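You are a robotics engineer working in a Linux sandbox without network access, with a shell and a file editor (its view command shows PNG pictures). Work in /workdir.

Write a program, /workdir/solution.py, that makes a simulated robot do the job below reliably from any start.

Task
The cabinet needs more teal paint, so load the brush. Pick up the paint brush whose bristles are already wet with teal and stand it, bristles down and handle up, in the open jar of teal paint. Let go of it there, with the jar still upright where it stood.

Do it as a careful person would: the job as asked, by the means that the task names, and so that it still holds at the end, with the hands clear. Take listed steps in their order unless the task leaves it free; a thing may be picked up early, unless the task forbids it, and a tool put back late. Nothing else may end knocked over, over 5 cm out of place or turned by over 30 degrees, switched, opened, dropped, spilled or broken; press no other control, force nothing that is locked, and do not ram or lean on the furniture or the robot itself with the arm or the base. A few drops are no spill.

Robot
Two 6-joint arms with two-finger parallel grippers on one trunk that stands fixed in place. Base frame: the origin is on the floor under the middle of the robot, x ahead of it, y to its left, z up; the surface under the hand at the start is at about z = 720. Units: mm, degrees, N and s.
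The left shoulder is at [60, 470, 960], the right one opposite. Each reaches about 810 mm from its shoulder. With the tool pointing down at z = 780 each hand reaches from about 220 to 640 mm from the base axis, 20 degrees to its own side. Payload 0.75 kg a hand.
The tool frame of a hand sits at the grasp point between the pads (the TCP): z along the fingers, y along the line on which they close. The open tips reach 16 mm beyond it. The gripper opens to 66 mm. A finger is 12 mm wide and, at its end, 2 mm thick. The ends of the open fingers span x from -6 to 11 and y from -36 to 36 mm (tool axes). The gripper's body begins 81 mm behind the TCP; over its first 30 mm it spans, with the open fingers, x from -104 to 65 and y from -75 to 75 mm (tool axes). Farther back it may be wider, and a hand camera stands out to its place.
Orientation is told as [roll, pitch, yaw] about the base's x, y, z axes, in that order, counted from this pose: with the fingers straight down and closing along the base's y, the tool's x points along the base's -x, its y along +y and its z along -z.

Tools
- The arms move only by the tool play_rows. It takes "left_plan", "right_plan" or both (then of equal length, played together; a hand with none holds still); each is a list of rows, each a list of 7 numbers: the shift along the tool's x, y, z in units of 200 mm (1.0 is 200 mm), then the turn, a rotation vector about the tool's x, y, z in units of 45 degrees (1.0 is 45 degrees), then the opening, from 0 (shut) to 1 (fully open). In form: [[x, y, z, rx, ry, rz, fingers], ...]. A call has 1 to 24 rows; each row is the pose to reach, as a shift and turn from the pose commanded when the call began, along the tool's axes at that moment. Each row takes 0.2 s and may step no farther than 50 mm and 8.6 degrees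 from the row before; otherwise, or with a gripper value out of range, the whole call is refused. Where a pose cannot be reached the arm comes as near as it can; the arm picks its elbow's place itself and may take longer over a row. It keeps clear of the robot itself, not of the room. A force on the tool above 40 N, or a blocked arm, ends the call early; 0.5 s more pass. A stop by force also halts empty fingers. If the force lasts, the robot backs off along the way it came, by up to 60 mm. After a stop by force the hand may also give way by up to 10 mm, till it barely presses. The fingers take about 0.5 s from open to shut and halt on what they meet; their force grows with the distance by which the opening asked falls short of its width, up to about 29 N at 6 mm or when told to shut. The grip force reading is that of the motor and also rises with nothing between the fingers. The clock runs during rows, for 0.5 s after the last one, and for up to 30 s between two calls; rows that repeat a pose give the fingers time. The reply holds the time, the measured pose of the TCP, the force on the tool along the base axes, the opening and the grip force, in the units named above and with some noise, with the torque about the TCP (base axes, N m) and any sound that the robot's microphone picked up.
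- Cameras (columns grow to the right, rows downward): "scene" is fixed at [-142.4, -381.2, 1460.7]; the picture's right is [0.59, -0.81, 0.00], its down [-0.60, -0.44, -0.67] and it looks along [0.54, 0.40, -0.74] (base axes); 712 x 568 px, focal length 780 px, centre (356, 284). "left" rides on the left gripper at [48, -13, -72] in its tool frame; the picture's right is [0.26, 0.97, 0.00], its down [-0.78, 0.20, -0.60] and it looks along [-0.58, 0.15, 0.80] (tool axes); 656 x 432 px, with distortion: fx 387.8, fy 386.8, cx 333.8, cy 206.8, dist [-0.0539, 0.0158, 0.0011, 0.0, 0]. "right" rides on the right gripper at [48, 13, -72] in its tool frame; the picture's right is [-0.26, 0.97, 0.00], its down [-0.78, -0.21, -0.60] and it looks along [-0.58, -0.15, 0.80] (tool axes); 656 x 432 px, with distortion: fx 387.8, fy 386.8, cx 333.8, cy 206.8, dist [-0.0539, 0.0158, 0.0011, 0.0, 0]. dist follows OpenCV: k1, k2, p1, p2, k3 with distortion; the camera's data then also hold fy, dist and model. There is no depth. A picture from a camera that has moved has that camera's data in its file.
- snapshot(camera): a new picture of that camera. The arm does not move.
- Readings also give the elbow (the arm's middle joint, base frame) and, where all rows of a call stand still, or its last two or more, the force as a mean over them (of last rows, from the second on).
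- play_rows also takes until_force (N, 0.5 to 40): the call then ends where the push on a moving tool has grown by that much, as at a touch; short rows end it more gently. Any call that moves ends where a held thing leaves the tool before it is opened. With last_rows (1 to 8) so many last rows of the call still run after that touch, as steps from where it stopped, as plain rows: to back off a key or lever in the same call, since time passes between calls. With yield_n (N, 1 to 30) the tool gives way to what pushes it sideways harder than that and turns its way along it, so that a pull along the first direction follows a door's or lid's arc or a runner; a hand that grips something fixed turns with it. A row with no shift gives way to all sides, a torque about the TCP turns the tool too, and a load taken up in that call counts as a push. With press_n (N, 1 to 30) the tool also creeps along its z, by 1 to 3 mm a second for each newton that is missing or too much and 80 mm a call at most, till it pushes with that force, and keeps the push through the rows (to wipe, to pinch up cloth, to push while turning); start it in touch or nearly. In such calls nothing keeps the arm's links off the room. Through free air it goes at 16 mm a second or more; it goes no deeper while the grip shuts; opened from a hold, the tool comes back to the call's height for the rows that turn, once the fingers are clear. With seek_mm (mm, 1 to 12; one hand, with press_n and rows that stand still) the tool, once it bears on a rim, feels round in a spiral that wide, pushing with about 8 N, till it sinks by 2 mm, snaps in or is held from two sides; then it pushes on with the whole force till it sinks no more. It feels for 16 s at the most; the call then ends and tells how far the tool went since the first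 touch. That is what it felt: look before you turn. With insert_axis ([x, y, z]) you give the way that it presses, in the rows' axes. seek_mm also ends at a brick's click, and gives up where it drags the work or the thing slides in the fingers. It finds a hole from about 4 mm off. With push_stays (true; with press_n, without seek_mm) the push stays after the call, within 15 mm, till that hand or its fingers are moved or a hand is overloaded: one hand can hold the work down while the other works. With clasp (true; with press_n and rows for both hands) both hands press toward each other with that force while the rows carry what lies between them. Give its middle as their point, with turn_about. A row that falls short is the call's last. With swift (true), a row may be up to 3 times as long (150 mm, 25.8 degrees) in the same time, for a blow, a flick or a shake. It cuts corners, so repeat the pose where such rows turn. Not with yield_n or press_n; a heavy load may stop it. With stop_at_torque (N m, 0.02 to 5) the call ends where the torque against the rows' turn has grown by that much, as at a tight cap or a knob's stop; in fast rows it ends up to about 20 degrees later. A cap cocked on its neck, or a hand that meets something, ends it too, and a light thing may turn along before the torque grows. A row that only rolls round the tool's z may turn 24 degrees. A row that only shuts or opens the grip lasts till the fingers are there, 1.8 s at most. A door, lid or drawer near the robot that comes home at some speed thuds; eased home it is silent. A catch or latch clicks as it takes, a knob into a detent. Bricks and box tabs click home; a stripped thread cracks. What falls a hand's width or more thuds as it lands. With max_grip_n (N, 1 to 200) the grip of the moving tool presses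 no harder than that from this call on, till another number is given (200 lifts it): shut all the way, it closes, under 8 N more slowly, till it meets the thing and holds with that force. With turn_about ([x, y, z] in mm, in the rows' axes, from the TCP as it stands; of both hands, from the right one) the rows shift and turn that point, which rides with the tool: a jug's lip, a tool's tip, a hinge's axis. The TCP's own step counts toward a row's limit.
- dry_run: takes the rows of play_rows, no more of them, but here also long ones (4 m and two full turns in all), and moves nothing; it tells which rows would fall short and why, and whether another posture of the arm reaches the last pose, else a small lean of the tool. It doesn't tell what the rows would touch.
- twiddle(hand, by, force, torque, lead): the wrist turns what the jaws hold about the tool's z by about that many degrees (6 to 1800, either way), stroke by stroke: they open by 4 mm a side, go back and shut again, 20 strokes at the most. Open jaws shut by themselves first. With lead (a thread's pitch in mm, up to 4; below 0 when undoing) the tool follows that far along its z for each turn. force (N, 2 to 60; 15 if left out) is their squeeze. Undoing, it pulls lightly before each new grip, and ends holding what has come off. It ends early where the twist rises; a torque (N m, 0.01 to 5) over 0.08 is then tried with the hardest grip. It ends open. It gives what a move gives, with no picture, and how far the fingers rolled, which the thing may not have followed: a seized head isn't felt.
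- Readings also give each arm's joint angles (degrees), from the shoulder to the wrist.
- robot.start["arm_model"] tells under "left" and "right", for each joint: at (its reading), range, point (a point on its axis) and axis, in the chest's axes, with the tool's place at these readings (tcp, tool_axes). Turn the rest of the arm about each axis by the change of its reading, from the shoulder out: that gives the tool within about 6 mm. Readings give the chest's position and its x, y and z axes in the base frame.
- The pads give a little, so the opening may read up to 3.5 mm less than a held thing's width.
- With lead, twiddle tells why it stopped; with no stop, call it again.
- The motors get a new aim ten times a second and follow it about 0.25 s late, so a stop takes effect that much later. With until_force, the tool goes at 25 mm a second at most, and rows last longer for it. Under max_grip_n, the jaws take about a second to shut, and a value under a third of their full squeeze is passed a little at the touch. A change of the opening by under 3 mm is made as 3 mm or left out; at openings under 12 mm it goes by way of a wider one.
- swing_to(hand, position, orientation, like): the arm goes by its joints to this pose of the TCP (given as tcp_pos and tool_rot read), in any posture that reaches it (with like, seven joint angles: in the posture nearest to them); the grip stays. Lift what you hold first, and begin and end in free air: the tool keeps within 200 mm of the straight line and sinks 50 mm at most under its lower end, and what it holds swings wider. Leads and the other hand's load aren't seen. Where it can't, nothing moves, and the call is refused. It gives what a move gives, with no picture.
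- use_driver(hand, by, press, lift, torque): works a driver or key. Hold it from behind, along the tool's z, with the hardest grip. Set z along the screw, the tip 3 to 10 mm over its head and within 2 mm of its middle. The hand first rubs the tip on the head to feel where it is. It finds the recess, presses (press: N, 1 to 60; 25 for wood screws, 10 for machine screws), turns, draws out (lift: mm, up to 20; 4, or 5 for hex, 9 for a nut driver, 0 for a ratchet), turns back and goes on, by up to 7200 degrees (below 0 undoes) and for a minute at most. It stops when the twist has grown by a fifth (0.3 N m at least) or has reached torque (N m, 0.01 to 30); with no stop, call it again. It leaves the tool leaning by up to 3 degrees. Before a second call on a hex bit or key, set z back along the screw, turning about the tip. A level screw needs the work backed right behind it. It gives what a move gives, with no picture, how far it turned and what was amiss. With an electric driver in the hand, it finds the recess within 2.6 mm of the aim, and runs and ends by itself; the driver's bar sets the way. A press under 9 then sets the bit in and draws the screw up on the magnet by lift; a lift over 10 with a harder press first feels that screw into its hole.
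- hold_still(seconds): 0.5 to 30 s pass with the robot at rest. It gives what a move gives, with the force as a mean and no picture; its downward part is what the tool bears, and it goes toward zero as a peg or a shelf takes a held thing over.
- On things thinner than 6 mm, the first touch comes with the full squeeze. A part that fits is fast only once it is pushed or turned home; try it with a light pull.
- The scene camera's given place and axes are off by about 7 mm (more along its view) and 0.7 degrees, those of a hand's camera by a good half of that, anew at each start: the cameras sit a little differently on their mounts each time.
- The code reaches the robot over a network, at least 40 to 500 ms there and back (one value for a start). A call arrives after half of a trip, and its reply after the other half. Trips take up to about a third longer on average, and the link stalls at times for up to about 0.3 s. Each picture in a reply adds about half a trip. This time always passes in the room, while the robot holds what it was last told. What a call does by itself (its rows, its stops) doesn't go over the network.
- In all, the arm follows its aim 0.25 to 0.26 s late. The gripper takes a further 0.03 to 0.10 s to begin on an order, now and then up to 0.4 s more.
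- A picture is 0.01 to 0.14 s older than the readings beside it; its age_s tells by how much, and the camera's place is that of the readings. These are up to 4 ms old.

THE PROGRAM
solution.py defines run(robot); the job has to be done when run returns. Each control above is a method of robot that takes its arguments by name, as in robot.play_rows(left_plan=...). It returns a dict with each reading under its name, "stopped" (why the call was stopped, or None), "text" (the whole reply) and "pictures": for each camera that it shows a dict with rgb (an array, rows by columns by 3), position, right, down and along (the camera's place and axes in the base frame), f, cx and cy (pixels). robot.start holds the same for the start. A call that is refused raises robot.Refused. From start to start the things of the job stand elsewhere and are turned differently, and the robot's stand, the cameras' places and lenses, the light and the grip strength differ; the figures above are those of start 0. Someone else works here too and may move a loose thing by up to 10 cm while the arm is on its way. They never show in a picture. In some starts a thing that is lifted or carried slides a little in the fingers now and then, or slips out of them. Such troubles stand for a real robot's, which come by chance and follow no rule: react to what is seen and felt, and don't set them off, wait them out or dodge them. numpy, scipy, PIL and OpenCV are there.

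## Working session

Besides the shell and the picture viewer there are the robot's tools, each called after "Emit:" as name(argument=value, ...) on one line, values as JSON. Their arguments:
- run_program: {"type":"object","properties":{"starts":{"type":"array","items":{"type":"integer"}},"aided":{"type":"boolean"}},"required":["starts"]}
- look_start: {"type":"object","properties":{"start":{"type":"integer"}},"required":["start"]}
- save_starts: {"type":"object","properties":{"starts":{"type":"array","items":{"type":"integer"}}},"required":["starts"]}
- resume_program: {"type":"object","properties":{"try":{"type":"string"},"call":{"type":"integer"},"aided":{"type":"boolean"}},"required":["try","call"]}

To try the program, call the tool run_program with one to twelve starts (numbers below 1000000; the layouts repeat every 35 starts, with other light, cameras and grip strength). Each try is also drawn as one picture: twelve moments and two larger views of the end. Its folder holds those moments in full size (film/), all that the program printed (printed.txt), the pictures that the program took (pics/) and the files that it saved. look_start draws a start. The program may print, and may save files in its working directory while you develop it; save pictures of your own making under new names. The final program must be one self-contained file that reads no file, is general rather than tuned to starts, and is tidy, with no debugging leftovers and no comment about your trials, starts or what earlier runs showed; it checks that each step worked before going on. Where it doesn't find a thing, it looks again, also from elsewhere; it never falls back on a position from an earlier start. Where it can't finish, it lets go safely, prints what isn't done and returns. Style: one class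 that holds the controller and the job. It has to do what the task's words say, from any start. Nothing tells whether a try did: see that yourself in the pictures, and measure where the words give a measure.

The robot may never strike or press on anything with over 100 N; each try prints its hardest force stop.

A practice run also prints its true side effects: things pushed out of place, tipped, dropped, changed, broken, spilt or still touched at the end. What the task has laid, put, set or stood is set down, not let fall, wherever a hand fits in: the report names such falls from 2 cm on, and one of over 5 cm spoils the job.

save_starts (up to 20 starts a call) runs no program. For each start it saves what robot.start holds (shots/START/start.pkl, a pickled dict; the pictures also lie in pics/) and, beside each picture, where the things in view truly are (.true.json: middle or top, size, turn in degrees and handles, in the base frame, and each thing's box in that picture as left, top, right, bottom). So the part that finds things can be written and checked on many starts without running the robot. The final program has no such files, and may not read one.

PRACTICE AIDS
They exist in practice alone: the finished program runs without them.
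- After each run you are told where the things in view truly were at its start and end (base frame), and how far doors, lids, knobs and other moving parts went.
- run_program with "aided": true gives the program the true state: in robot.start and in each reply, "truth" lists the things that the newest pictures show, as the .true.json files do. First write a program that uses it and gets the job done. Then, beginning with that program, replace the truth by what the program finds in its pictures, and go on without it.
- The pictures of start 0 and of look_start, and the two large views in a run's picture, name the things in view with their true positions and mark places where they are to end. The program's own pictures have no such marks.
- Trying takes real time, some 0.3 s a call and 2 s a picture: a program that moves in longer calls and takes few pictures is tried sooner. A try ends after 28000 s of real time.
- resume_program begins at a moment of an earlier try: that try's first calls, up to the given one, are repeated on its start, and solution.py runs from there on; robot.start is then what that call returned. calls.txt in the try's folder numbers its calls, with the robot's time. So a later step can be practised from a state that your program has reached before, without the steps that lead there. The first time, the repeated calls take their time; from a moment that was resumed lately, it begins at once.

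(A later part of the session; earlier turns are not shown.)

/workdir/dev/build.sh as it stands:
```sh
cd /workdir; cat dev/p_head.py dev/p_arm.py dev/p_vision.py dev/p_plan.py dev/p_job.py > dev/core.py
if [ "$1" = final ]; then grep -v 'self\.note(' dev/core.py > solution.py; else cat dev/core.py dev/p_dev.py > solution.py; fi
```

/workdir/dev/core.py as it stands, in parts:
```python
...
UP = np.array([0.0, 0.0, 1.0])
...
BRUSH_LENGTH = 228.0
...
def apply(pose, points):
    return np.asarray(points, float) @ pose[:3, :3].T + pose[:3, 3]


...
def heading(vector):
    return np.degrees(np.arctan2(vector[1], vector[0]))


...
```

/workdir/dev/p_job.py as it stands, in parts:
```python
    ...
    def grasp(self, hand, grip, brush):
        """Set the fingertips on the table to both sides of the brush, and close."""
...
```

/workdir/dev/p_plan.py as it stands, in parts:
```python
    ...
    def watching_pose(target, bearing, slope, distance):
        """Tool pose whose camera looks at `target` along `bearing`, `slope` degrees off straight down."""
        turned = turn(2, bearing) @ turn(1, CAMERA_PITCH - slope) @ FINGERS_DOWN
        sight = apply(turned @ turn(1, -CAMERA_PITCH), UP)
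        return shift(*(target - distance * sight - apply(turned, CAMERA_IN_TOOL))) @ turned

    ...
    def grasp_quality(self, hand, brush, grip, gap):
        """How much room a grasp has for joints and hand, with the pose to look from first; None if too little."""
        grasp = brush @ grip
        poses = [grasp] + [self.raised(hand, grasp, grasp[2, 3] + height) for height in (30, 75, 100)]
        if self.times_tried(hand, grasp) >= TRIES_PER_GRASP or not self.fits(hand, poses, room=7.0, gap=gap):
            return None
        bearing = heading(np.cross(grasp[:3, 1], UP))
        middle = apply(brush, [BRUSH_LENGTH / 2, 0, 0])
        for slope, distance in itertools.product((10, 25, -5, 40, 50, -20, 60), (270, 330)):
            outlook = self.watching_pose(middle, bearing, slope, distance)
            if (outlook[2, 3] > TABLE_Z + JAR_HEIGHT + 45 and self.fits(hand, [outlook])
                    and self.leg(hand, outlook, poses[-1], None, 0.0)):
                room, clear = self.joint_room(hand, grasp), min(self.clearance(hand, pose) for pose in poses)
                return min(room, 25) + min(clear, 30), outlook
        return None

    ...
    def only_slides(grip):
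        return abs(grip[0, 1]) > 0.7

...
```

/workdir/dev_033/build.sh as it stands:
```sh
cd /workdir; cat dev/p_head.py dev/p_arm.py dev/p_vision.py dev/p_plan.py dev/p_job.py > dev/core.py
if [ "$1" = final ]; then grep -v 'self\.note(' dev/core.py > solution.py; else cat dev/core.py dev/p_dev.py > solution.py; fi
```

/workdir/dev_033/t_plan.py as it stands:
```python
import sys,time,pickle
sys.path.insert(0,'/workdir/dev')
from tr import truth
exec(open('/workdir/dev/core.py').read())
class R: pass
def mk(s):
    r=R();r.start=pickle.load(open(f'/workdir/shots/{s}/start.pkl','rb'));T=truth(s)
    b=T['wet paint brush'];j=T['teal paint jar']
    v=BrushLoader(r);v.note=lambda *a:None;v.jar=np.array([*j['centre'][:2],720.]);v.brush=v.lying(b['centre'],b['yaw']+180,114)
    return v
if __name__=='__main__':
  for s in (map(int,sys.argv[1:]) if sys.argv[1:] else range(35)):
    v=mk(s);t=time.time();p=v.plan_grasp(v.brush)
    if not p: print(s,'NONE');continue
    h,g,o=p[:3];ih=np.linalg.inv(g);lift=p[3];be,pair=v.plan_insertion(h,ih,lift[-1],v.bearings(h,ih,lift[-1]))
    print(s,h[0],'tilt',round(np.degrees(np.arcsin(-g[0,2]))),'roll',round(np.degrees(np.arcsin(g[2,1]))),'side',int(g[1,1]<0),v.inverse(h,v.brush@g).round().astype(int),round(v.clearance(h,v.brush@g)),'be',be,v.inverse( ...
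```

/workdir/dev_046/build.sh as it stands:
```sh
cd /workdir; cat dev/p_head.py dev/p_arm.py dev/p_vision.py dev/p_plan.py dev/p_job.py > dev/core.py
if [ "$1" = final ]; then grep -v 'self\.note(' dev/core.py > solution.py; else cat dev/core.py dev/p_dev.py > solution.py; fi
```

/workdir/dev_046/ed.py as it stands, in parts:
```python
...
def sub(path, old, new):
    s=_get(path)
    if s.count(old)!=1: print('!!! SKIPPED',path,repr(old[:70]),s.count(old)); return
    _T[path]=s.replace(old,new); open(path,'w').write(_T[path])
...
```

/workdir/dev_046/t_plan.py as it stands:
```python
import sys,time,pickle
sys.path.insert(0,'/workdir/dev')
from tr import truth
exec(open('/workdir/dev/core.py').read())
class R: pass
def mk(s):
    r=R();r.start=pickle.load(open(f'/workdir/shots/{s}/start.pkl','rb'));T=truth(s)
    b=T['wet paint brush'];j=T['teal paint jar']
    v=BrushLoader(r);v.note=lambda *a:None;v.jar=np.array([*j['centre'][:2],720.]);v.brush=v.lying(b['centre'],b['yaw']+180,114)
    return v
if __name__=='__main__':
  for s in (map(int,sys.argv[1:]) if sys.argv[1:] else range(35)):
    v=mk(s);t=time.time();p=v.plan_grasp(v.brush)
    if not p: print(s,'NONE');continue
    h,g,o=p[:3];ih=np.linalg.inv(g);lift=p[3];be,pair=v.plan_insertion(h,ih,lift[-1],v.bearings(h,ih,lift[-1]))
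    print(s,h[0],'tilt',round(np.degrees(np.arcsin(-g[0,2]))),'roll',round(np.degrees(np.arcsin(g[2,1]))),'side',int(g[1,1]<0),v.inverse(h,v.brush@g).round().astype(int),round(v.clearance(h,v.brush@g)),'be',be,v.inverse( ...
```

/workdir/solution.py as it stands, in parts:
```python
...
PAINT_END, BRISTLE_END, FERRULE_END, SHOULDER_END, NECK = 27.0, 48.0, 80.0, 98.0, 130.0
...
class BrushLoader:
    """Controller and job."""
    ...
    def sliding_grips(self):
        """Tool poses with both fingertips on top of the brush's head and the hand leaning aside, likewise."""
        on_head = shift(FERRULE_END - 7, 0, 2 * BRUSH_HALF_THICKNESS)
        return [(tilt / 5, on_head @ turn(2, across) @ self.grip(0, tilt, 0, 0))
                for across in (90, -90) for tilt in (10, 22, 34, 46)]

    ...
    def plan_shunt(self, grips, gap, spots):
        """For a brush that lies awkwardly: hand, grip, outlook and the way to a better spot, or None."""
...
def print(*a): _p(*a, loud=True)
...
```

```bash
cd /workdir; ls dev; cat dev/t_cover.py; cat dev/ed.py
```

```text
base.py
build.sh
core.py
core_c.py
e1.py
e10.py
e2.py
e3.py
e4.py
e5.py
e6.py
e7.py
e8.py
e9.py
ed.py
edge.py
ends.py
geo.py
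gl.py
lint.py
m0.png
m1.png
m2.png
m3.png
mc.pkl
mc.py
mc2.py
mk_seats.py
mont.py
nud.py
o.png
ov.py
p_arm.py
p_dev.py
p_head.py
p_job.py
p_plan.py
p_vision.py
pm.py
reg.py
reg2.py
seats.pkl
setup50.py
setup90.py
setup_edge.py
slips.py
sum.sh
t4.py
t_cover.py
t_edge.py
t_fp.py
t_free.py
t_jars.py
t_lo.py
t_moved.py
t_pb.py
t_plan.py
t_reach.py
t_ref.py
t_rim.py
t_seat.py
t_seat2.py
t_seat3.py
t_seat4.py
t_st.py
t_start.py
t_tuck.py
t_vis.py
tmp.py
tr.py
w.py
x_lift.py
x_rel.py
x_res.py
import sys; sys.path.insert(0,'/workdir/dev')
from t_plan import *
from multiprocessing import Pool
def one(a):
    s,k=a; v=mk(s); rs=np.random.RandomState(100*s+k); v.is_free=lambda b: True
    c=apply(v.brush,[114,0,0]); yaw=heading(v.brush[:3,0])
    while True:
        r,t=rs.uniform(40,100),rs.uniform(0,2*np.pi); p=c+[r*np.cos(t),r*np.sin(t),0]
        b=v.lying(p,yaw+rs.uniform(-20,20),114)
        if p[0]>185 and v.gap_to_jar(v.brush_spheres(b))>5: break
    v.brush=b; plan=v.plan_pick()
    if not plan: kind='none'
    else:
        h,g,o,w=plan[:4]; gap=v.gap_to_plate(v.spheres(h,b@g))
        kind='direct' if w[-1][2,3]>820 else 'drag' if abs(g[0,1])>0.7 else 'shunt' if gap>=12 else 'tight'
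    return s,kind,p[:2].round().tolist(),round(heading(b[:3,0]))
if __name__=='__main__':
    near=[s for s in range(35) if apply(mk(s).brush,[114,0,0])[0]<345]; print(near)
    with Pool(2) as p: R=p.map(one,[(s,k) for s in near for k in range(int(sys.argv[1]))],1)
    from collections import Counter
    print(Counter(r[1] for r in R),len(R))
    print([r for r in R if r[1] in('none','tight')])
H,A,V,P,J=['dev/p_%s.py'%n for n in ('head','arm','vision','plan','job')]
_T={}
def _get(p):
    if p not in _T: _T[p]=open(p).read()
    return _T[p]
def sub(path, old, new):
    s=_get(path)
    if s.count(old)!=1: print('!!! SKIPPED',path,repr(old[:70]),s.count(old)); return
    _T[path]=s.replace(old,new); open(path,'w').write(_T[path])
def between(path, a, b, new):
    s=_get(path)
    try: i=s.index(a); j=s.index(b,i) if b else len(s)
    except ValueError: print('!!! SKIPPED',path,repr(a[:60]),repr(b)); return
    _T[path]=s[:i]+new+s[j:]; open(path,'w').write(_T[path])
```

```bash
cd /workdir; grep -n -B12 -A3 "not under the hand" runs/055*/log.txt | cut -c1-200 | head -80; cat runs/055*/printed.txt | tail -30; cat dev/ov.py | head -40
```

```text
290-    TRUE  [206.0, 98.0, 727.0] yaw -78.0 tilt 0 z [719.0, 734.0] jar [307.0, -43.0, 764.0]
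291-    jar scene#62 0.78 
292-    jarfit scene#62 72.00 [329.1 -21.9 733.4]
293-Sliding the brush to where it can be taken.
294-  364.4 mv l n5 to [227.  55. 823.] err [ 1.4  1.6 -0.9] 0.4d F [-8.5, 12.3, 2.7] op 66.1  
295-    TRUE  [206.0, 98.0, 727.0] yaw -78.0 tilt 0 z [719.0, 734.0] jar [307.0, -43.0, 764.0]
296-    brush left#63 0.60 
297-    brushfit left#63 29.00 [195.9 104.1 738.6]
298-  366.5 mv l n2 to [217.  49. 780.] err [ 0.9 -1.9 -0.4] 0.5d F [-6.8, 12.3, 5.4] op 66.1  
299-    TRUE  [206.0, 98.0, 727.0] yaw -78.0 tilt 0 z [719.0, 734.0] jar [307.0, -43.0, 764.0]
300-    brush left#64 0.59 
301-    brushfit left#64 24.00 [194.3 101.4 748.5]
302:Setback: the brush is not under the hand.
303-  369.3 mv l n7 to [218.  47. 945.] err [ 0.3  0.9 -0.3] 0.4d F [-0.6, 2.3, -9.0] op 66.1  
304-  376.6 mv l n19 to [ 310.  423. 1080.] err [-3.2 -1.   3.8] 0.7d F [-0.2, -0.1, -9.7] op 66.1  
305-    TRUE  [206.0, 98.0, 727.0] yaw -78.0 tilt 0 z [719.0, 734.0] jar [307.0, -43.0, 764.0]
The brush does not lie where the grasp was planned.
Setback: the brush is no longer where it was seen.
The brush does not lie where the grasp was planned.
Setback: the brush is no longer where it was seen.
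The brush does not lie where the grasp was planned.
Setback: the brush is no longer where it was seen.
The brush does not lie where the grasp was planned.
Setback: the brush is no longer where it was seen.
The brush does not lie where the grasp was planned.
Setback: the brush is no longer where it was seen.
The brush does not lie where the grasp was planned.
Setback: the brush is no longer where it was seen.
The brush does not lie where the grasp was planned.
Setback: the brush is no longer where it was seen.
The brush does not lie where the grasp was planned.
Setback: the brush is no longer where it was seen.
The brush does not lie where the grasp was planned.
Setback: the brush is no longer where it was seen.
The brush does not lie where the grasp was planned.
Sliding the brush to where it can be taken.
Setback: the brush is not under the hand.
The brush does not lie where the grasp was planned.
Setback: the brush is no longer where it was seen.
The brush does not lie where the grasp was planned.
Setback: the brush is no longer where it was seen.
The brush does not lie where the grasp was planned.
Setback: the brush is no longer where it was seen.
The brush does not lie where the grasp was planned.
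Setback: the brush is no longer where it was seen.
Not done: the brush is not seen standing in the jar.
"""overlay: python3 dev/ov.py rundir idx idx ...  (pictures with the logged fits)"""
import sys,pickle,numpy as np,cv2
g={}; exec(open('dev/core.py').read(),g); B=g['BrushLoader']; L=B.__new__(B)
pics,log=pickle.load(open(sys.argv[1]+'/log.pkl','rb'))
out=[]
for i in map(int,sys.argv[2:]):
    name,p=pics[i]; v=B.make_view(name,p); im=p['rgb'][...,::-1].copy()
    for kind,k,cam,pose in log:
        if k!=i or kind in('jar','held','brush') and any(l[0]==kind+'fit' and l[1]==i for l in log): continue
        w=dict(v,pose=cam)
        pts=(L.jar_edges if kind.startswith('jar') else L.brush_edges)(pose,cam[:3,3])[0]
        col={'jar':(0,0,255),'jarfit':(0,255,0),'joint':(255,0,255),'stands':(255,0,0)}.get(kind,(0,255,255) if kind.endswith('fit') else (0,0,255))
        for u in B.project(w,pts): cv2.circle(im,tuple(np.rint(u).astype(int).tolist()),1,col,-1)
    cv2.putText(im,f'{name}#{i}',(5,20),0,0.7,(0,0,255),2)
    c=np.zeros((568,712,3),np.uint8); c[:im.shape[0],:im.shape[1]]=im; out.append(c)
while len(out)%2: out.append(out[0]*0)
cv2.imwrite('dev/o.png',np.vstack([np.hstack(out[k:k+2]) for k in range(0,len(out),2)]))
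```

```bash
cd /workdir; sh dev/build.sh; python3 dev/ov.py runs/055_start5066 1 2 63 64
```

```text
(no output)
```

View /workdir/dev/o.png

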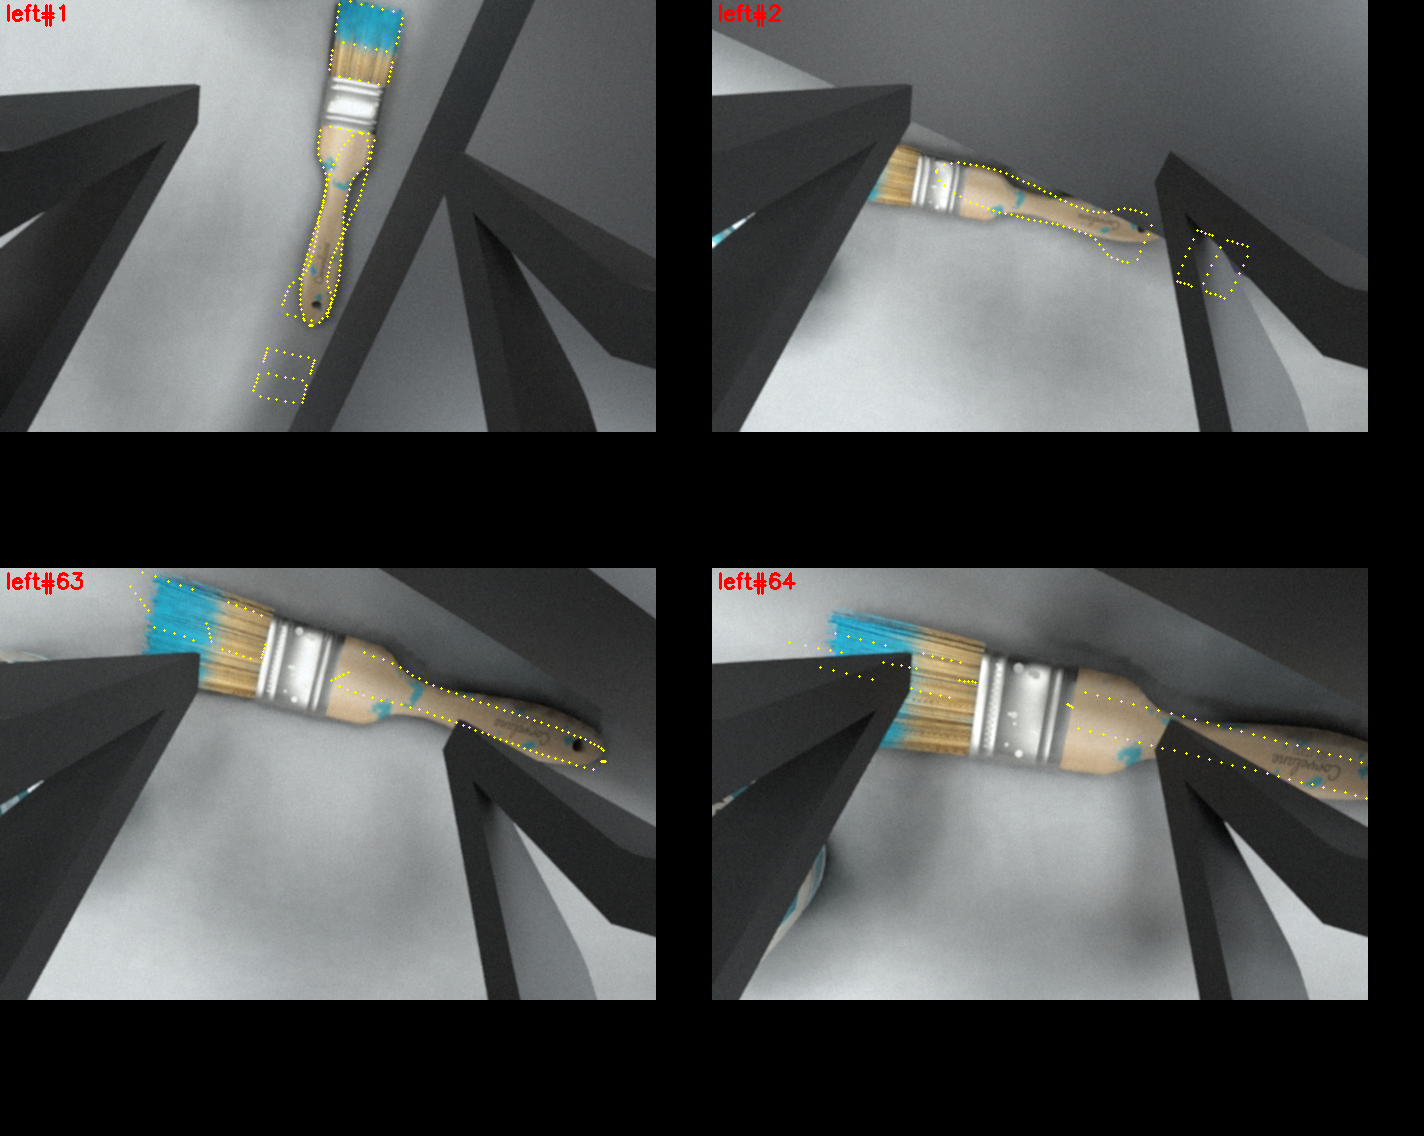

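```bash
cd /workdir; python3 - <<'E'
exec(open('dev/ed.py').read())
sub(P,'''        bearing = heading(np.cross(grasp[:3, 1], UP))
        middle = apply(brush, [BRUSH_LENGTH / 2, 0, 0])
        for slope, distance in itertools.product((10, 25, -5, 40, 50, -20, 60), (270, 330)):
            outlook = self.watching_pose(middle, bearing, slope, distance)
''','''        bearing = heading(np.cross(grasp[:3, 1], UP))
        along_brush = (bearing - 90, bearing + 90) if self.only_slides(grip) else (bearing,)
        middle = apply(brush, [BRUSH_LENGTH / 2, 0, 0])
        for slope, distance, bearing in itertools.product((10, 25, -5, 40, 50, -20, 60), (270, 330), along_brush):
            outlook = self.watching_pose(middle, bearing, slope, distance)
''')
E
sh dev/build.sh; python3 dev/lint.py; time python3 dev/t_cover.py 20
```

```text
unused def __init__
undefined {'_b', '_pk'}
undefined self. set()
[1, 2, 5, 6, 7, 9, 10, 12, 19, 21, 22, 26, 29, 31, 32, 33]
Counter({'direct': 252, 'shunt': 60, 'drag': 8}) 320
[]
real	2m10.811s
user	4m13.394s
sys	0m4.319s
```

Emit:
resume_program(try="054_start5066", call=16, aided=true)

```text
start 5066: the program ran to its end; ended at 220 s after 114 calls; force stops 0; side effects: none; picture: runs/056_start5066/film.png
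truly, at the start (base frame, mm): wet paint brush middle [248.0, 177.0, 727.0], turned -65.0 degrees; teal paint jar middle [307.0, -43.0, 764.0], turned -135.0 degrees; teal paint jar lid middle [475.0, -70.0, 727.0], turned -90.0 degrees; used stir stick middle [440.0, 435.0, 722.0], turned -85.0 degrees; water mister trigger middle [690.0, 419.0, 900.0], turned to -0.0 degrees (shut 0.0, open 20.0); sanding block middle [550.0, 465.0, 735.0], turned -75.0 degrees; narrow paint brush middle [642.0, 237.0, 725.0], turned -94.0 degrees; water mister middle [690.0, 450.0, 832.0], turned 90.0 degrees
truly, at the end (base frame, mm): wet paint brush middle [295.0, -83.0, 822.0], turned 72.0 degrees; teal paint jar middle [307.0, -46.0, 764.0], turned -136.0 degrees; used stir stick middle [440.0, 435.0, 722.0], turned -85.0 degrees; black rag middle [470.0, -407.0, 734.0], its own corners [[495.0, -401.0, 721.0], [501.0, -346.0, 721.0], [393.0, -374.0, 721.0], [474.0, -505.0, 721.0]], 42% lying open; coral paint jar middle [459.0, -589.0, 754.0], turned -50.0 degrees; pink rag middle [556.0, -448.0, 734.0], its own corners [[552.0, -473.0, 721.0], [498.0, -485.0, 721.0], [516.0, -374.0, 721.0], [654.0, -443.0, 721.0]], 42% lying open
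truly, parts that move: water mister trigger turns from 0 (shut) to 20 (open) degrees: -0 at the start, -0 to -0 on the way, -0 at the end; mirror door turns from 0 (shut) to 120 (open) degrees: 0 at the start, 0 to 0 on the way, 0 at the end
The brush does not lie where the grasp was planned.
Sliding the brush to where it can be taken.
The brush does not lie where the grasp was planned.
Setback: the brush slipped out of the fingers.
The brush does not lie where the grasp was planned.
Done: the brush stands in the jar.
```

```bash
cd /workdir; cat runs/056*/log.txt | cut -c1-190 | head -110
```

```text
    TRUE  [206.0, 98.0, 727.0] yaw -78.0 tilt 0 z [719.0, 734.0] jar [307.0, -43.0, 764.0]
    jar scene#0 0.79 
    jarfit scene#0 72.00 [330.1 -20.8 736.1]
    brush scene#0 1.00 
    brushfit scene#0 111.00 [217.7 128.9 721.6]
27.4 PLAN left station 88 tilt -15 roll 20 side 0 to [305. 149. 741.] jar [330.1 -20.8 720. ] neck [217.7 128.9 727. ] yaw 102
  35.9 mv l n21 to [228.  79. 907.] err [ 4.7 -0.5  3.6] 0.5d F [1.3, -3.2, 7.2] op 66.1  
    TRUE  [206.0, 98.0, 727.0] yaw -78.0 tilt 0 z [719.0, 734.0] jar [307.0, -43.0, 764.0]
    brush left#1 0.31 [177.7 163.9 699. ]
    brushfit left#1 18.00 [179.  159.9 699.2]
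    brush left#1 0.98 
    brushfit left#1 100.00 [199.  100.7 731.5]
The brush does not lie where the grasp was planned.
35.9 PLAN left station 73 tilt 0 roll 0 side 0 to [321. 167. 748.] jar [330.1 -20.8 720. ] neck [199.  100.7 727. ] yaw 105
  47.4 mv l n36 to [194. 119. 907.] err [-0.  -0.6 -0.7] 0.3d F [3.3, -4.7, 5.3] op 66.1  
    TRUE  [206.0, 98.0, 727.0] yaw -78.0 tilt 0 z [719.0, 734.0] jar [307.0, -43.0, 764.0]
    brush left#2 0.36 [199.  100.7 713. ]
    brushfit left#2 13.00 [198.7 103.4 714.3]
    brush left#2 0.93 
    brushfit left#2 103.00 [198.6 105.9 725.7]
    TRUE  [206.0, 98.0, 727.0] yaw -78.0 tilt 0 z [719.0, 734.0] jar [307.0, -43.0, 764.0]
    jar scene#3 0.78 
    jarfit scene#3 73.00 [329.2 -22.  733.4]
Sliding the brush to where it can be taken.
  52.7 mv l n15 to [220.  52. 823.] err [ 0.1  0.7 -1.7] 0.5d F [2.5, -4.4, 5.4] op 66.1  
    TRUE  [206.0, 98.0, 727.0] yaw -78.0 tilt 0 z [719.0, 734.0] jar [307.0, -43.0, 764.0]
    brush left#4 0.90 
    brushfit left#4 74.00 [196.5 104.3 728. ]
  54.5 mv l n2 to [218.  51. 779.] err [-0.6 -0.1  1.3] 0.3d F [3.1, -4.2, 5.9] op 66.1  
    TRUE  [206.0, 98.0, 727.0] yaw -78.0 tilt 0 z [719.0, 734.0] jar [307.0, -43.0, 764.0]
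    brush left#5 0.83 
    brushfit left#5 50.00 [196.4 104.5 727.6]
54.5 GRASP neck [196.4 104.5 727.6] yaw 105.6
  56.1 mv l n1 to [219.  51. 765.] err [-0.7  0.6 -0.9] 0.2d F [-1.4, 2.1, 5.6] op 29.9  
  57.1 mv l n1 to [219.  51. 759.] err [ 0.6 -0.5 -0.3] 0.3d F [-6.7, 13.3, 5.3] op 29.9  
  58.1 mv l n1 to [219.  51. 754.] err [0.  0.2 0.7] 0.2d F [-7.4, 12.2, 6.1] op 29.9  
  59.0 mv l n1 to [219.  51. 752.] err [ 0.2  0.3 -0.6] 0.2d F [-6.5, 13.0, 6.0] op 29.9  
  60.2 mv l n1 to [219.  51. 749.] err [ 0.2 -0.6  0.5] 0.3d F [-6.3, 14.9, 8.0] op 29.9  
  61.4 mv l n1 to [219.  51. 746.] err [ 0.3 -1.4  2.7] 0.6d F [-5.9, 14.3, 11.1] op 29.6  
  62.4 mv l n1 to [219.  51. 746.] err [ 0.2 -1.7  2.8] 0.3d F [-5.9, 12.1, 13.4] op 29.9  
  63.4 mv l n0 to [219.  51. 749.] err [-0.1 -1.5  0.6] 0.7d F [-6.8, 14.0, 5.4] op 30.2  
  67.4 mv l n16 to [321. 167. 749.] err [  2.9 -17.9  -1.8] 2.9d F [4.7, -14.4, 9.9] op 29.9  
  71.4 mv l n8 to [325. 152. 945.] err [  2.2   8.7 -19.5] 2.3d F [-2.7, 2.6, -8.3] op 39.7  
73.2 PLAN left station 138 tilt 25 roll 0 side 0 to [297. 228. 985.] jar [330.1 -20.8 720. ] neck [299.  220.7 727. ] yaw 105
  79.0 mv l n21 to [312. 171. 907.] err [-2.7 -2.4 -1.3] 0.2d F [3.2, -1.1, 7.4] op 65.8  
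    TRUE  [288.0, 199.0, 727.0] yaw -57.0 tilt 0 z [719.0, 734.0] jar [307.0, -43.0, 764.0]
    brush left#6 0.04 [264.  215.7 755. ]
    brush left#6 0.94 
    brushfit left#6 95.00 [278.4 203.  731.1]
The brush does not lie where the grasp was planned.
79.0 PLAN left station 130 tilt 10 roll -0 side 1 to [279. 203. 985.] jar [330.1 -20.8 720. ] neck [278.4 203.  727. ] yaw 126
  88.4 mv l n33 to [267. 219. 907.] err [ 0.1 -0.3  0.2] 0.3d F [2.7, -2.9, 5.9] op 65.8  
    TRUE  [288.0, 199.0, 727.0] yaw -57.0 tilt 0 z [719.0, 734.0] jar [307.0, -43.0, 764.0]
    brush left#7 0.27 [253.4 243.  713. ]
    brush left#7 0.94 
    brushfit left#7 95.00 [277.  206.6 727. ]
    TRUE  [288.0, 199.0, 727.0] yaw -57.0 tilt 0 z [719.0, 734.0] jar [307.0, -43.0, 764.0]
    jarrefit scene#8 73.00 [329.2 -21.9 733.4]
  91.8 mv l n6 to [277. 206. 813.] err [ 1.3 -1.1  2.7] 0.2d F [1.7, -3.4, 6.2] op 65.8  
    TRUE  [288.0, 199.0, 727.0] yaw -57.0 tilt 0 z [719.0, 734.0] jar [307.0, -43.0, 764.0]
    brush left#9 0.85 
    brushfit left#9 55.00 [274.7 207.4 727.7]
  93.6 mv l n2 to [275. 207. 768.] err [-1.4  0.8 -2.2] 0.4d F [4.1, -3.1, 6.6] op 65.8  
  94.7 mv l n1 to [275. 207. 768.] err [-0.4  0.1 -1.4] 0.4d F [-4.2, 3.9, -5.1] op 65.8  
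    TRUE  [288.0, 199.0, 727.0] yaw -57.0 tilt 0 z [719.0, 734.0] jar [307.0, -43.0, 764.0]
    brush left#10 0.92 
    brushfit left#10 64.00 [274.1 209.8 727.4]
94.7 GRASP neck [274.1 209.8 727.4] yaw 125.1
  96.8 mv l n1 to [274. 210. 754.] err [-1.1  0.6 -2.1] 0.2d F [-0.2, -2.2, 4.5] op 45.8  
  97.8 mv l n1 to [274. 210. 748.] err [0.9 0.1 0.3] 0.2d F [-5.5, 7.8, 7.4] op 45.8  
  98.8 mv l n1 to [274. 210. 745.] err [ 1.6 -2.3  0.5] 0.5d F [3.5, -2.5, 5.7] op 45.8  
  99.8 mv l n1 to [274. 210. 742.] err [-0.9 -0.2  0.3] 0.4d F [2.6, -4.6, 6.9] op 45.8  
  100.8 mv l n1 to [274. 210. 740.] err [ 0.6  0.5 -0.6] 0.2d F [-6.0, 8.9, 6.1] op 45.8  
  101.8 mv l n1 to [274. 210. 736.] err [ 1.2 -0.8  1.9] 0.2d F [1.1, 1.6, 12.4] op 45.5  
  103.0 mv l n1 to [274. 210. 735.] err [ 1.6 -0.7  2.7] 0.6d F [-0.4, 2.6, 22.8] op 45.8  
  104.0 mv l n0 to [274. 210. 738.] err [ 1.4 -0.3 -0.4] 0.6d F [-3.9, 3.4, 3.9] op 45.8  
106.0 SHUT opening 16.2 want 15.3 grip 32.2 tcp [275.3 210.9 737.6] F [-3.7, 2.3, 4.3]
Setback: the brush slipped out of the fingers.
  112.4 mv l n7 to [280. 206. 945.] err [1.  0.2 6.5] 1.3d F [-0.8, 0.8, -10.0] op 40.0  
  118.4 mv l n11 to [ 310.  423. 1080.] err [ 1.  -1.3 -3.3] 0.6d F [-10.3, 1.7, -9.8] op 66.1  
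    TRUE  [288.0, 202.0, 727.0] yaw -57.0 tilt 0 z [719.0, 734.0] jar [307.0, -43.0, 764.0]
    jar scene#11 0.78 
    jarfit scene#11 72.00 [330.1 -20.9 735.9]
    brush scene#11 0.98 
    brushfit scene#11 111.00 [295.6 231.  723.6]
118.4 PLAN left station 138 tilt 25 roll 8 side 0 to [293. 238. 985.] jar [330.1 -20.9 720. ] neck [295.6 231.  727. ] yaw 122
  126.3 mv l n24 to [323. 188. 907.] err [-0.3 -0.1  1.8] 0.3d F [2.3, -2.2, 6.8] op 66.1  
    TRUE  [288.0, 202.0, 727.0] yaw -57.0 tilt 0 z [719.0, 734.0] jar [307.0, -43.0, 764.0]
    brush left#12 0.03 [245.6 236.  741. ]
    brush left#12 0.94 
    brushfit left#12 99.00 [278.9 204.3 732.6]
The brush does not lie where the grasp was planned.
126.3 PLAN left station 130 tilt 10 roll -0 side 1 to [279. 204. 985.] jar [330.1 -20.9 720. ] neck [278.9 204.3 727. ] yaw 126
  136.0 mv l n36 to [268. 220. 907.] err [ 0.9 -1.5 -1. ] 0.2d F [2.9, -3.2, 6.7] op 66.1  
    TRUE  [288.0, 202.0, 727.0] yaw -57.0 tilt 0 z [719.0, 734.0] jar [307.0, -43.0, 764.0]
    brush left#13 0.29 [253.9 244.3 699. ]
    brushfit left#13 24.00 [258.1 240.  693.7]
    brush left#13 0.99 
    brushfit left#13 99.00 [276.7 209.  726.8]
    TRUE  [288.0, 202.0, 727.0] yaw -57.0 tilt 0 z [719.0, 734.0] jar [307.0, -43.0, 764.0]
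    jarrefit scene#14 73.00 [329.1 -22.  733.4]
  139.4 mv l n6 to [277. 209. 813.] err [-0.7 -1.3  2.6] 0.3d F [2.3, -4.7, 4.8] op 66.1  
    TRUE  [288.0, 202.0, 727.0] yaw -57.0 tilt 0 z [719.0, 734.0] jar [307.0, -43.0, 764.0]
    brush left#15 0.85 
    brushfit left#15 57.00 [273.9 210.3 728.1]
  141.2 mv l n2 to [274. 210. 769.] err [-0.1  1.3 -1.9] 0.4d F [3.4, -3.0, 6.0] op 66.1  
    TRUE  [288.0, 202.0, 727.0] yaw -57.0 tilt 0 z [719.0, 734.0] jar [307.0, -43.0, 764.0]
    brush left#16 0.92 
    brushfit left#16 65.00 [273.9 211.8 727.2]
141.2 GRASP neck [273.9 211.8 727.2] yaw 125.4
```

View /workdir/runs/056_start5066/film.png

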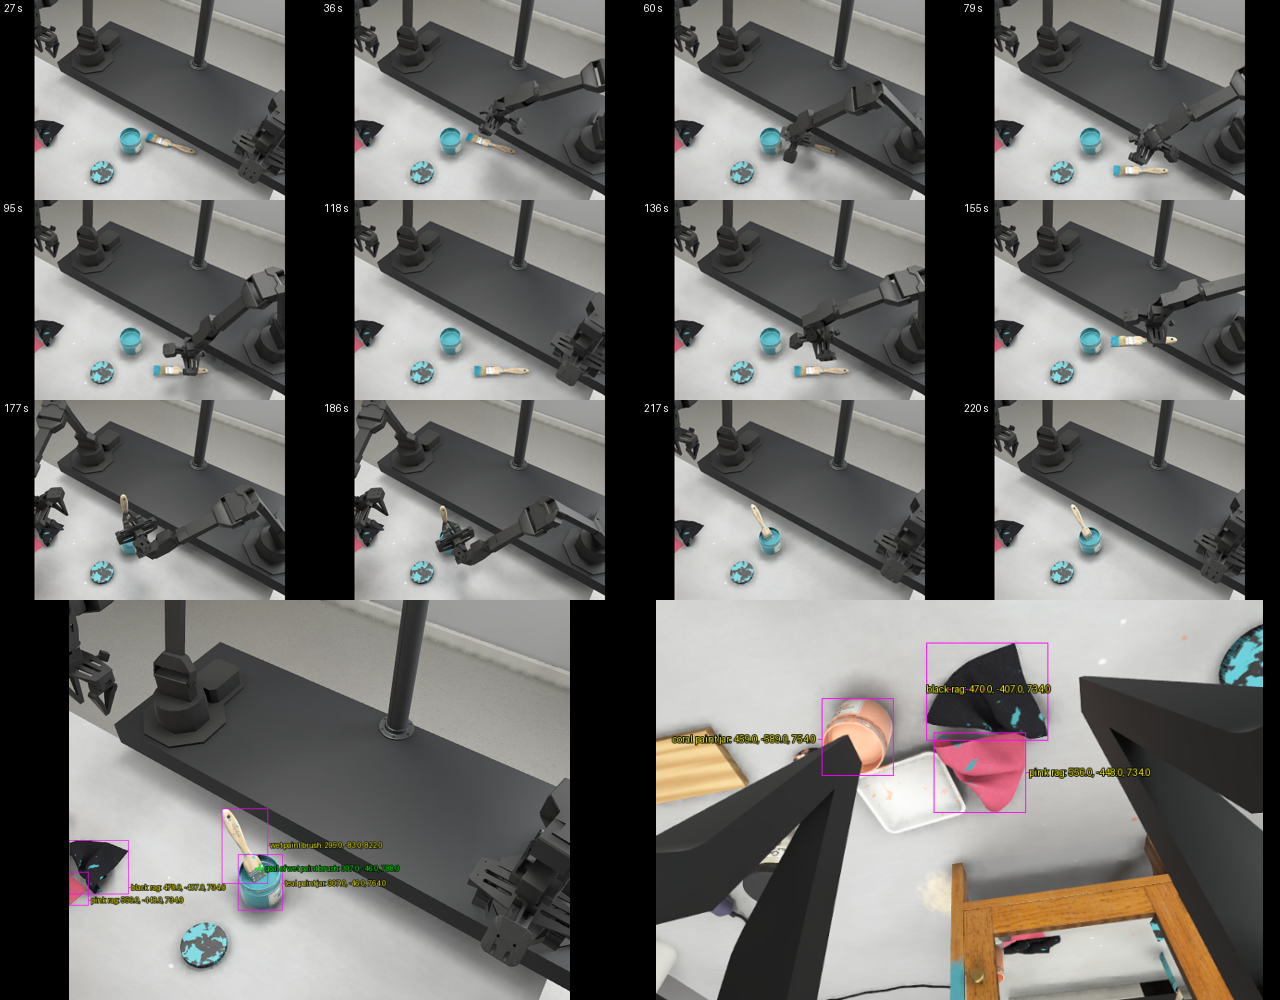

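```bash
cd /workdir; mkdir -p dev_056; cp dev/p_*.py dev_056/; sh dev/build.sh; cat >> solution.py <<'E'
_plan_pick = BrushLoader.plan_pick
_slide = BrushLoader.slide
_SLID = []
def _forced(self):
    if not _SLID:
        x = apply(self.brush, [NECK, 0, 0])[0]
        spots = self.free_spots
        self.free_spots = lambda: (s for s in spots() if np.linalg.norm(apply(s - self.brush, [NECK, 0, 0])) > 80)
        plan = self.plan_shunt(self.sliding_grips(), 12.0, 16)
        del self.free_spots
        if plan: return plan
    return _plan_pick(self)
def _slide_once(self, *a):
    _SLID.append(1); _slide(self, *a)
BrushLoader.plan_pick = _forced; BrushLoader.slide = _slide_once
E
python3 -c "print([9450+k for k in (1,2,6,9,12,21)], 9450%35)"
```

```text
[9451, 9452, 9456, 9459, 9462, 9471] 0
```

Emit:
run_program(starts=[9451,9452,9456,9459,9462,9471], aided=true)

```text
start 9451: the program ran to its end; ended at 118 s after 83 calls; force stops 0; side effects: none; picture: runs/057_start9451/film.png
truly, at the start (base frame, mm): wet paint brush middle [324.0, 95.0, 727.0], turned 123.0 degrees; teal paint jar middle [394.0, -77.0, 764.0], turned 88.0 degrees; used stir stick middle [440.0, 308.0, 722.0], turned -85.0 degrees; teal paint jar lid middle [475.0, -197.0, 727.0], turned -90.0 degrees; sanding block middle [550.0, 338.0, 735.0], turned -75.0 degrees; black rag middle [470.0, -357.0, 734.0], its own corners [[495.0, -351.0, 721.0], [501.0, -296.0, 721.0], [393.0, -324.0, 721.0], [474.0, -455.0, 721.0]], 42% lying open; narrow paint brush middle [642.0, 110.0, 725.0], turned -94.0 degrees
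truly, at the end (base frame, mm): wet paint brush middle [394.0, -116.0, 822.0], turned 89.0 degrees; teal paint jar middle [394.0, -77.0, 764.0], turned 88.0 degrees; coral paint jar middle [459.0, -539.0, 754.0], turned -50.0 degrees; black rag middle [470.0, -357.0, 734.0], its own corners [[495.0, -351.0, 721.0], [501.0, -296.0, 721.0], [393.0, -324.0, 721.0], [474.0, -455.0, 721.0]], 42% lying open; used stir stick middle [440.0, 308.0, 722.0], turned -85.0 degrees; pink rag middle [555.0, -398.0, 734.0], its own corners [[552.0, -424.0, 721.0], [498.0, -435.0, 721.0], [516.0, -324.0, 721.0], [654.0, -393.0, 721.0]], 42% lying open; sanding block middle [550.0, 338.0, 735.0], turned -75.0 degrees
truly, parts that move: mirror door turns from 0 (shut) to 120 (open) degrees: 0 at the start, 0 to 0 on the way, 0 at the end; water mister trigger turns from 0 (shut) to 20 (open) degrees: -0 at the start, -0 to -0 on the way, -0 at the end
Sliding the brush to where it can be taken.
Done: the brush stands in the jar.

start 9452: the program ran to its end; ended at 100 s after 78 calls; force stops 0; side effects: none; picture: runs/057_start9452/film.png
truly, at the start (base frame, mm): wet paint brush middle [306.0, 146.0, 727.0], turned 142.0 degrees; teal paint jar middle [374.0, -73.0, 764.0], turned 87.0 degrees; teal paint jar lid middle [475.0, -205.0, 727.0], turned -90.0 degrees; used stir stick middle [440.0, 300.0, 722.0], turned -85.0 degrees; sanding block middle [550.0, 330.0, 735.0], turned -75.0 degrees
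truly, at the end (base frame, mm): wet paint brush middle [401.0, -80.0, 838.0], turned 161.0 degrees; teal paint jar middle [374.0, -73.0, 764.0], turned 87.0 degrees; black rag middle [470.0, -457.0, 734.0], its own corners [[495.0, -451.0, 721.0], [501.0, -396.0, 721.0], [393.0, -424.0, 721.0], [474.0, -555.0, 721.0]], 42% lying open; used stir stick middle [440.0, 300.0, 722.0], turned -85.0 degrees; coral paint jar middle [459.0, -639.0, 754.0], turned -50.0 degrees; sanding block middle [550.0, 330.0, 735.0], turned -75.0 degrees; pink rag middle [556.0, -498.0, 734.0], its own corners [[552.0, -523.0, 721.0], [498.0, -535.0, 721.0], [516.0, -424.0, 721.0], [654.0, -493.0, 721.0]], 42% lying open
truly, parts that move: water mister trigger turns from 0 (shut) to 20 (open) degrees: -0 at the start, -0 to -0 on the way, -0 at the end; mirror door turns from 0 (shut) to 120 (open) degrees: 0 at the start, 0 to 0 on the way, 0 at the end
Sliding the brush to where it can be taken.
Done: the brush stands in the jar.

start 9456: the program ran to its end; ended at 126 s after 91 calls; force stops 0; side effects: none; picture: runs/057_start9456/film.png
truly, at the start (base frame, mm): wet paint brush middle [306.0, 210.0, 727.0], turned -24.0 degrees; teal paint jar middle [250.0, -113.0, 764.0], turned 8.0 degrees; teal paint jar lid middle [476.0, -175.0, 727.0], turned -90.0 degrees; used stir stick middle [441.0, 330.0, 722.0], turned -85.0 degrees; sanding block middle [551.0, 360.0, 735.0], turned -75.0 degrees
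truly, at the end (base frame, mm): wet paint brush middle [225.0, -142.0, 822.0], turned 48.0 degrees; teal paint jar middle [250.0, -113.0, 764.0], turned 8.0 degrees; used stir stick middle [444.0, 336.0, 722.0], turned -82.0 degrees; black rag middle [520.0, -457.0, 734.0], its own corners [[545.0, -451.0, 721.0], [551.0, -396.0, 721.0], [443.0, -424.0, 721.0], [524.0, -555.0, 721.0]], 42% lying open; sanding block middle [551.0, 360.0, 735.0], turned -75.0 degrees
truly, parts that move: water mister trigger turns from 0 (shut) to 20 (open) degrees: -0 at the start, -0 to -0 on the way, -0 at the end; mirror door turns from 0 (shut) to 120 (open) degrees: 0 at the start, 0 to 0 on the way, 0 at the end
Sliding the brush to where it can be taken.
Done: the brush stands in the jar.

start 9459: the program ran to its end; ended at 126 s after 77 calls; force stops 0; side effects: none; picture: runs/057_start9459/film.png
truly, at the start (base frame, mm): wet paint brush middle [306.0, 227.0, 727.0], turned -96.0 degrees; teal paint jar middle [370.0, -106.0, 764.0], turned -3.0 degrees; teal paint jar lid middle [525.0, -165.0, 727.0], turned -90.0 degrees; used stir stick middle [490.0, 340.0, 722.0], turned -85.0 degrees; sanding block middle [600.0, 370.0, 735.0], turned -75.0 degrees
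truly, at the end (base frame, mm): wet paint brush middle [397.0, -120.0, 838.0], turned 152.0 degrees; teal paint jar middle [370.0, -106.0, 764.0], turned -3.0 degrees; black rag middle [520.0, -407.0, 734.0], its own corners [[545.0, -401.0, 721.0], [551.0, -346.0, 721.0], [443.0, -374.0, 721.0], [524.0, -505.0, 721.0]], 42% lying open; used stir stick middle [490.0, 340.0, 722.0], turned -85.0 degrees; coral paint jar middle [509.0, -589.0, 754.0], turned -50.0 degrees
truly, parts that move: mirror door turns from 0 (shut) to 120 (open) degrees: 0 at the start, 0 to 0 on the way, 0 at the end
Sliding the brush to where it can be taken.
Setback: the brush is not under the hand.
Done: the brush stands in the jar.

start 9462: the program ran to its end; ended at 128 s after 95 calls; force stops 0; side effects: none; picture: runs/057_start9462/film.png
truly, at the start (base frame, mm): wet paint brush middle [288.0, 182.0, 727.0], turned 89.0 degrees; teal paint jar middle [258.0, -71.0, 764.0], turned 125.0 degrees; teal paint jar lid middle [383.0, -125.0, 727.0], turned -90.0 degrees; used stir stick middle [348.0, 380.0, 722.0], turned -85.0 degrees; sanding block middle [458.0, 410.0, 735.0], turned -75.0 degrees; narrow paint brush middle [550.0, 182.0, 725.0], turned -94.0 degrees; wide paint brush middle [619.0, 182.0, 728.0], turned -82.0 degrees; water mister trigger middle [740.0, 419.0, 900.0], turned to -0.0 degrees (shut 0.0, open 20.0)
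truly, at the end (base frame, mm): wet paint brush middle [235.0, -89.0, 838.0], turned 42.0 degrees; teal paint jar middle [258.0, -71.0, 764.0], turned 125.0 degrees; used stir stick middle [348.0, 380.0, 722.0], turned -85.0 degrees; sanding block middle [458.0, 410.0, 735.0], turned -75.0 degrees; black rag middle [520.0, -407.0, 734.0], its own corners [[545.0, -401.0, 721.0], [551.0, -346.0, 721.0], [443.0, -374.0, 721.0], [524.0, -505.0, 721.0]], 42% lying open; coral paint jar middle [509.0, -589.0, 754.0], turned -50.0 degrees
truly, parts that move: water mister trigger turns from 0 (shut) to 20 (open) degrees: -0 at the start, -0 to -0 on the way, -0 at the end; mirror door turns from 0 (shut) to 120 (open) degrees: 0 at the start, 0 to 0 on the way, 0 at the end
Sliding the brush to where it can be taken.
Done: the brush stands in the jar.

start 9471: the program ran to its end; ended at 141 s after 101 calls; force stops 0; side effects: none; picture: runs/057_start9471/film.png
truly, at the start (base frame, mm): wet paint brush middle [315.0, 271.0, 727.0], turned -53.0 degrees; teal paint jar middle [287.0, -63.0, 764.0], turned -139.0 degrees; teal paint jar lid middle [475.0, -40.0, 727.0], turned -90.0 degrees; water mister trigger middle [690.0, 469.0, 900.0], turned to -0.0 degrees (shut 0.0, open 20.0); used stir stick middle [440.0, 465.0, 722.0], turned -85.0 degrees; sanding block middle [550.0, 495.0, 735.0], turned -75.0 degrees; water mister middle [690.0, 500.0, 832.0], turned 90.0 degrees; narrow paint brush middle [642.0, 267.0, 725.0], turned -94.0 degrees
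truly, at the end (base frame, mm): wet paint brush middle [310.0, -80.0, 838.0], turned 143.0 degrees; teal paint jar middle [287.0, -63.0, 764.0], turned -139.0 degrees; coral paint jar middle [459.0, -539.0, 754.0], turned -50.0 degrees; black rag middle [470.0, -357.0, 734.0], its own corners [[495.0, -351.0, 721.0], [501.0, -296.0, 721.0], [393.0, -324.0, 721.0], [474.0, -455.0, 721.0]], 42% lying open; used stir stick middle [440.0, 465.0, 722.0], turned -85.0 degrees; pink rag middle [555.0, -398.0, 734.0], its own corners [[552.0, -424.0, 721.0], [498.0, -435.0, 721.0], [516.0, -324.0, 721.0], [654.0, -393.0, 721.0]], 42% lying open; sanding block middle [550.0, 495.0, 735.0], turned -75.0 degrees
truly, parts that move: water mister trigger turns from 0 (shut) to 20 (open) degrees: -0 at the start, -0 to -0 on the way, -0 at the end; mirror door turns from 0 (shut) to 120 (open) degrees: 0 at the start, 0 to 0 on the way, 0 at the end
Sliding the brush to where it can be taken.
Setback: the brush slipped out of the fingers.
Done: the brush stands in the jar.
```

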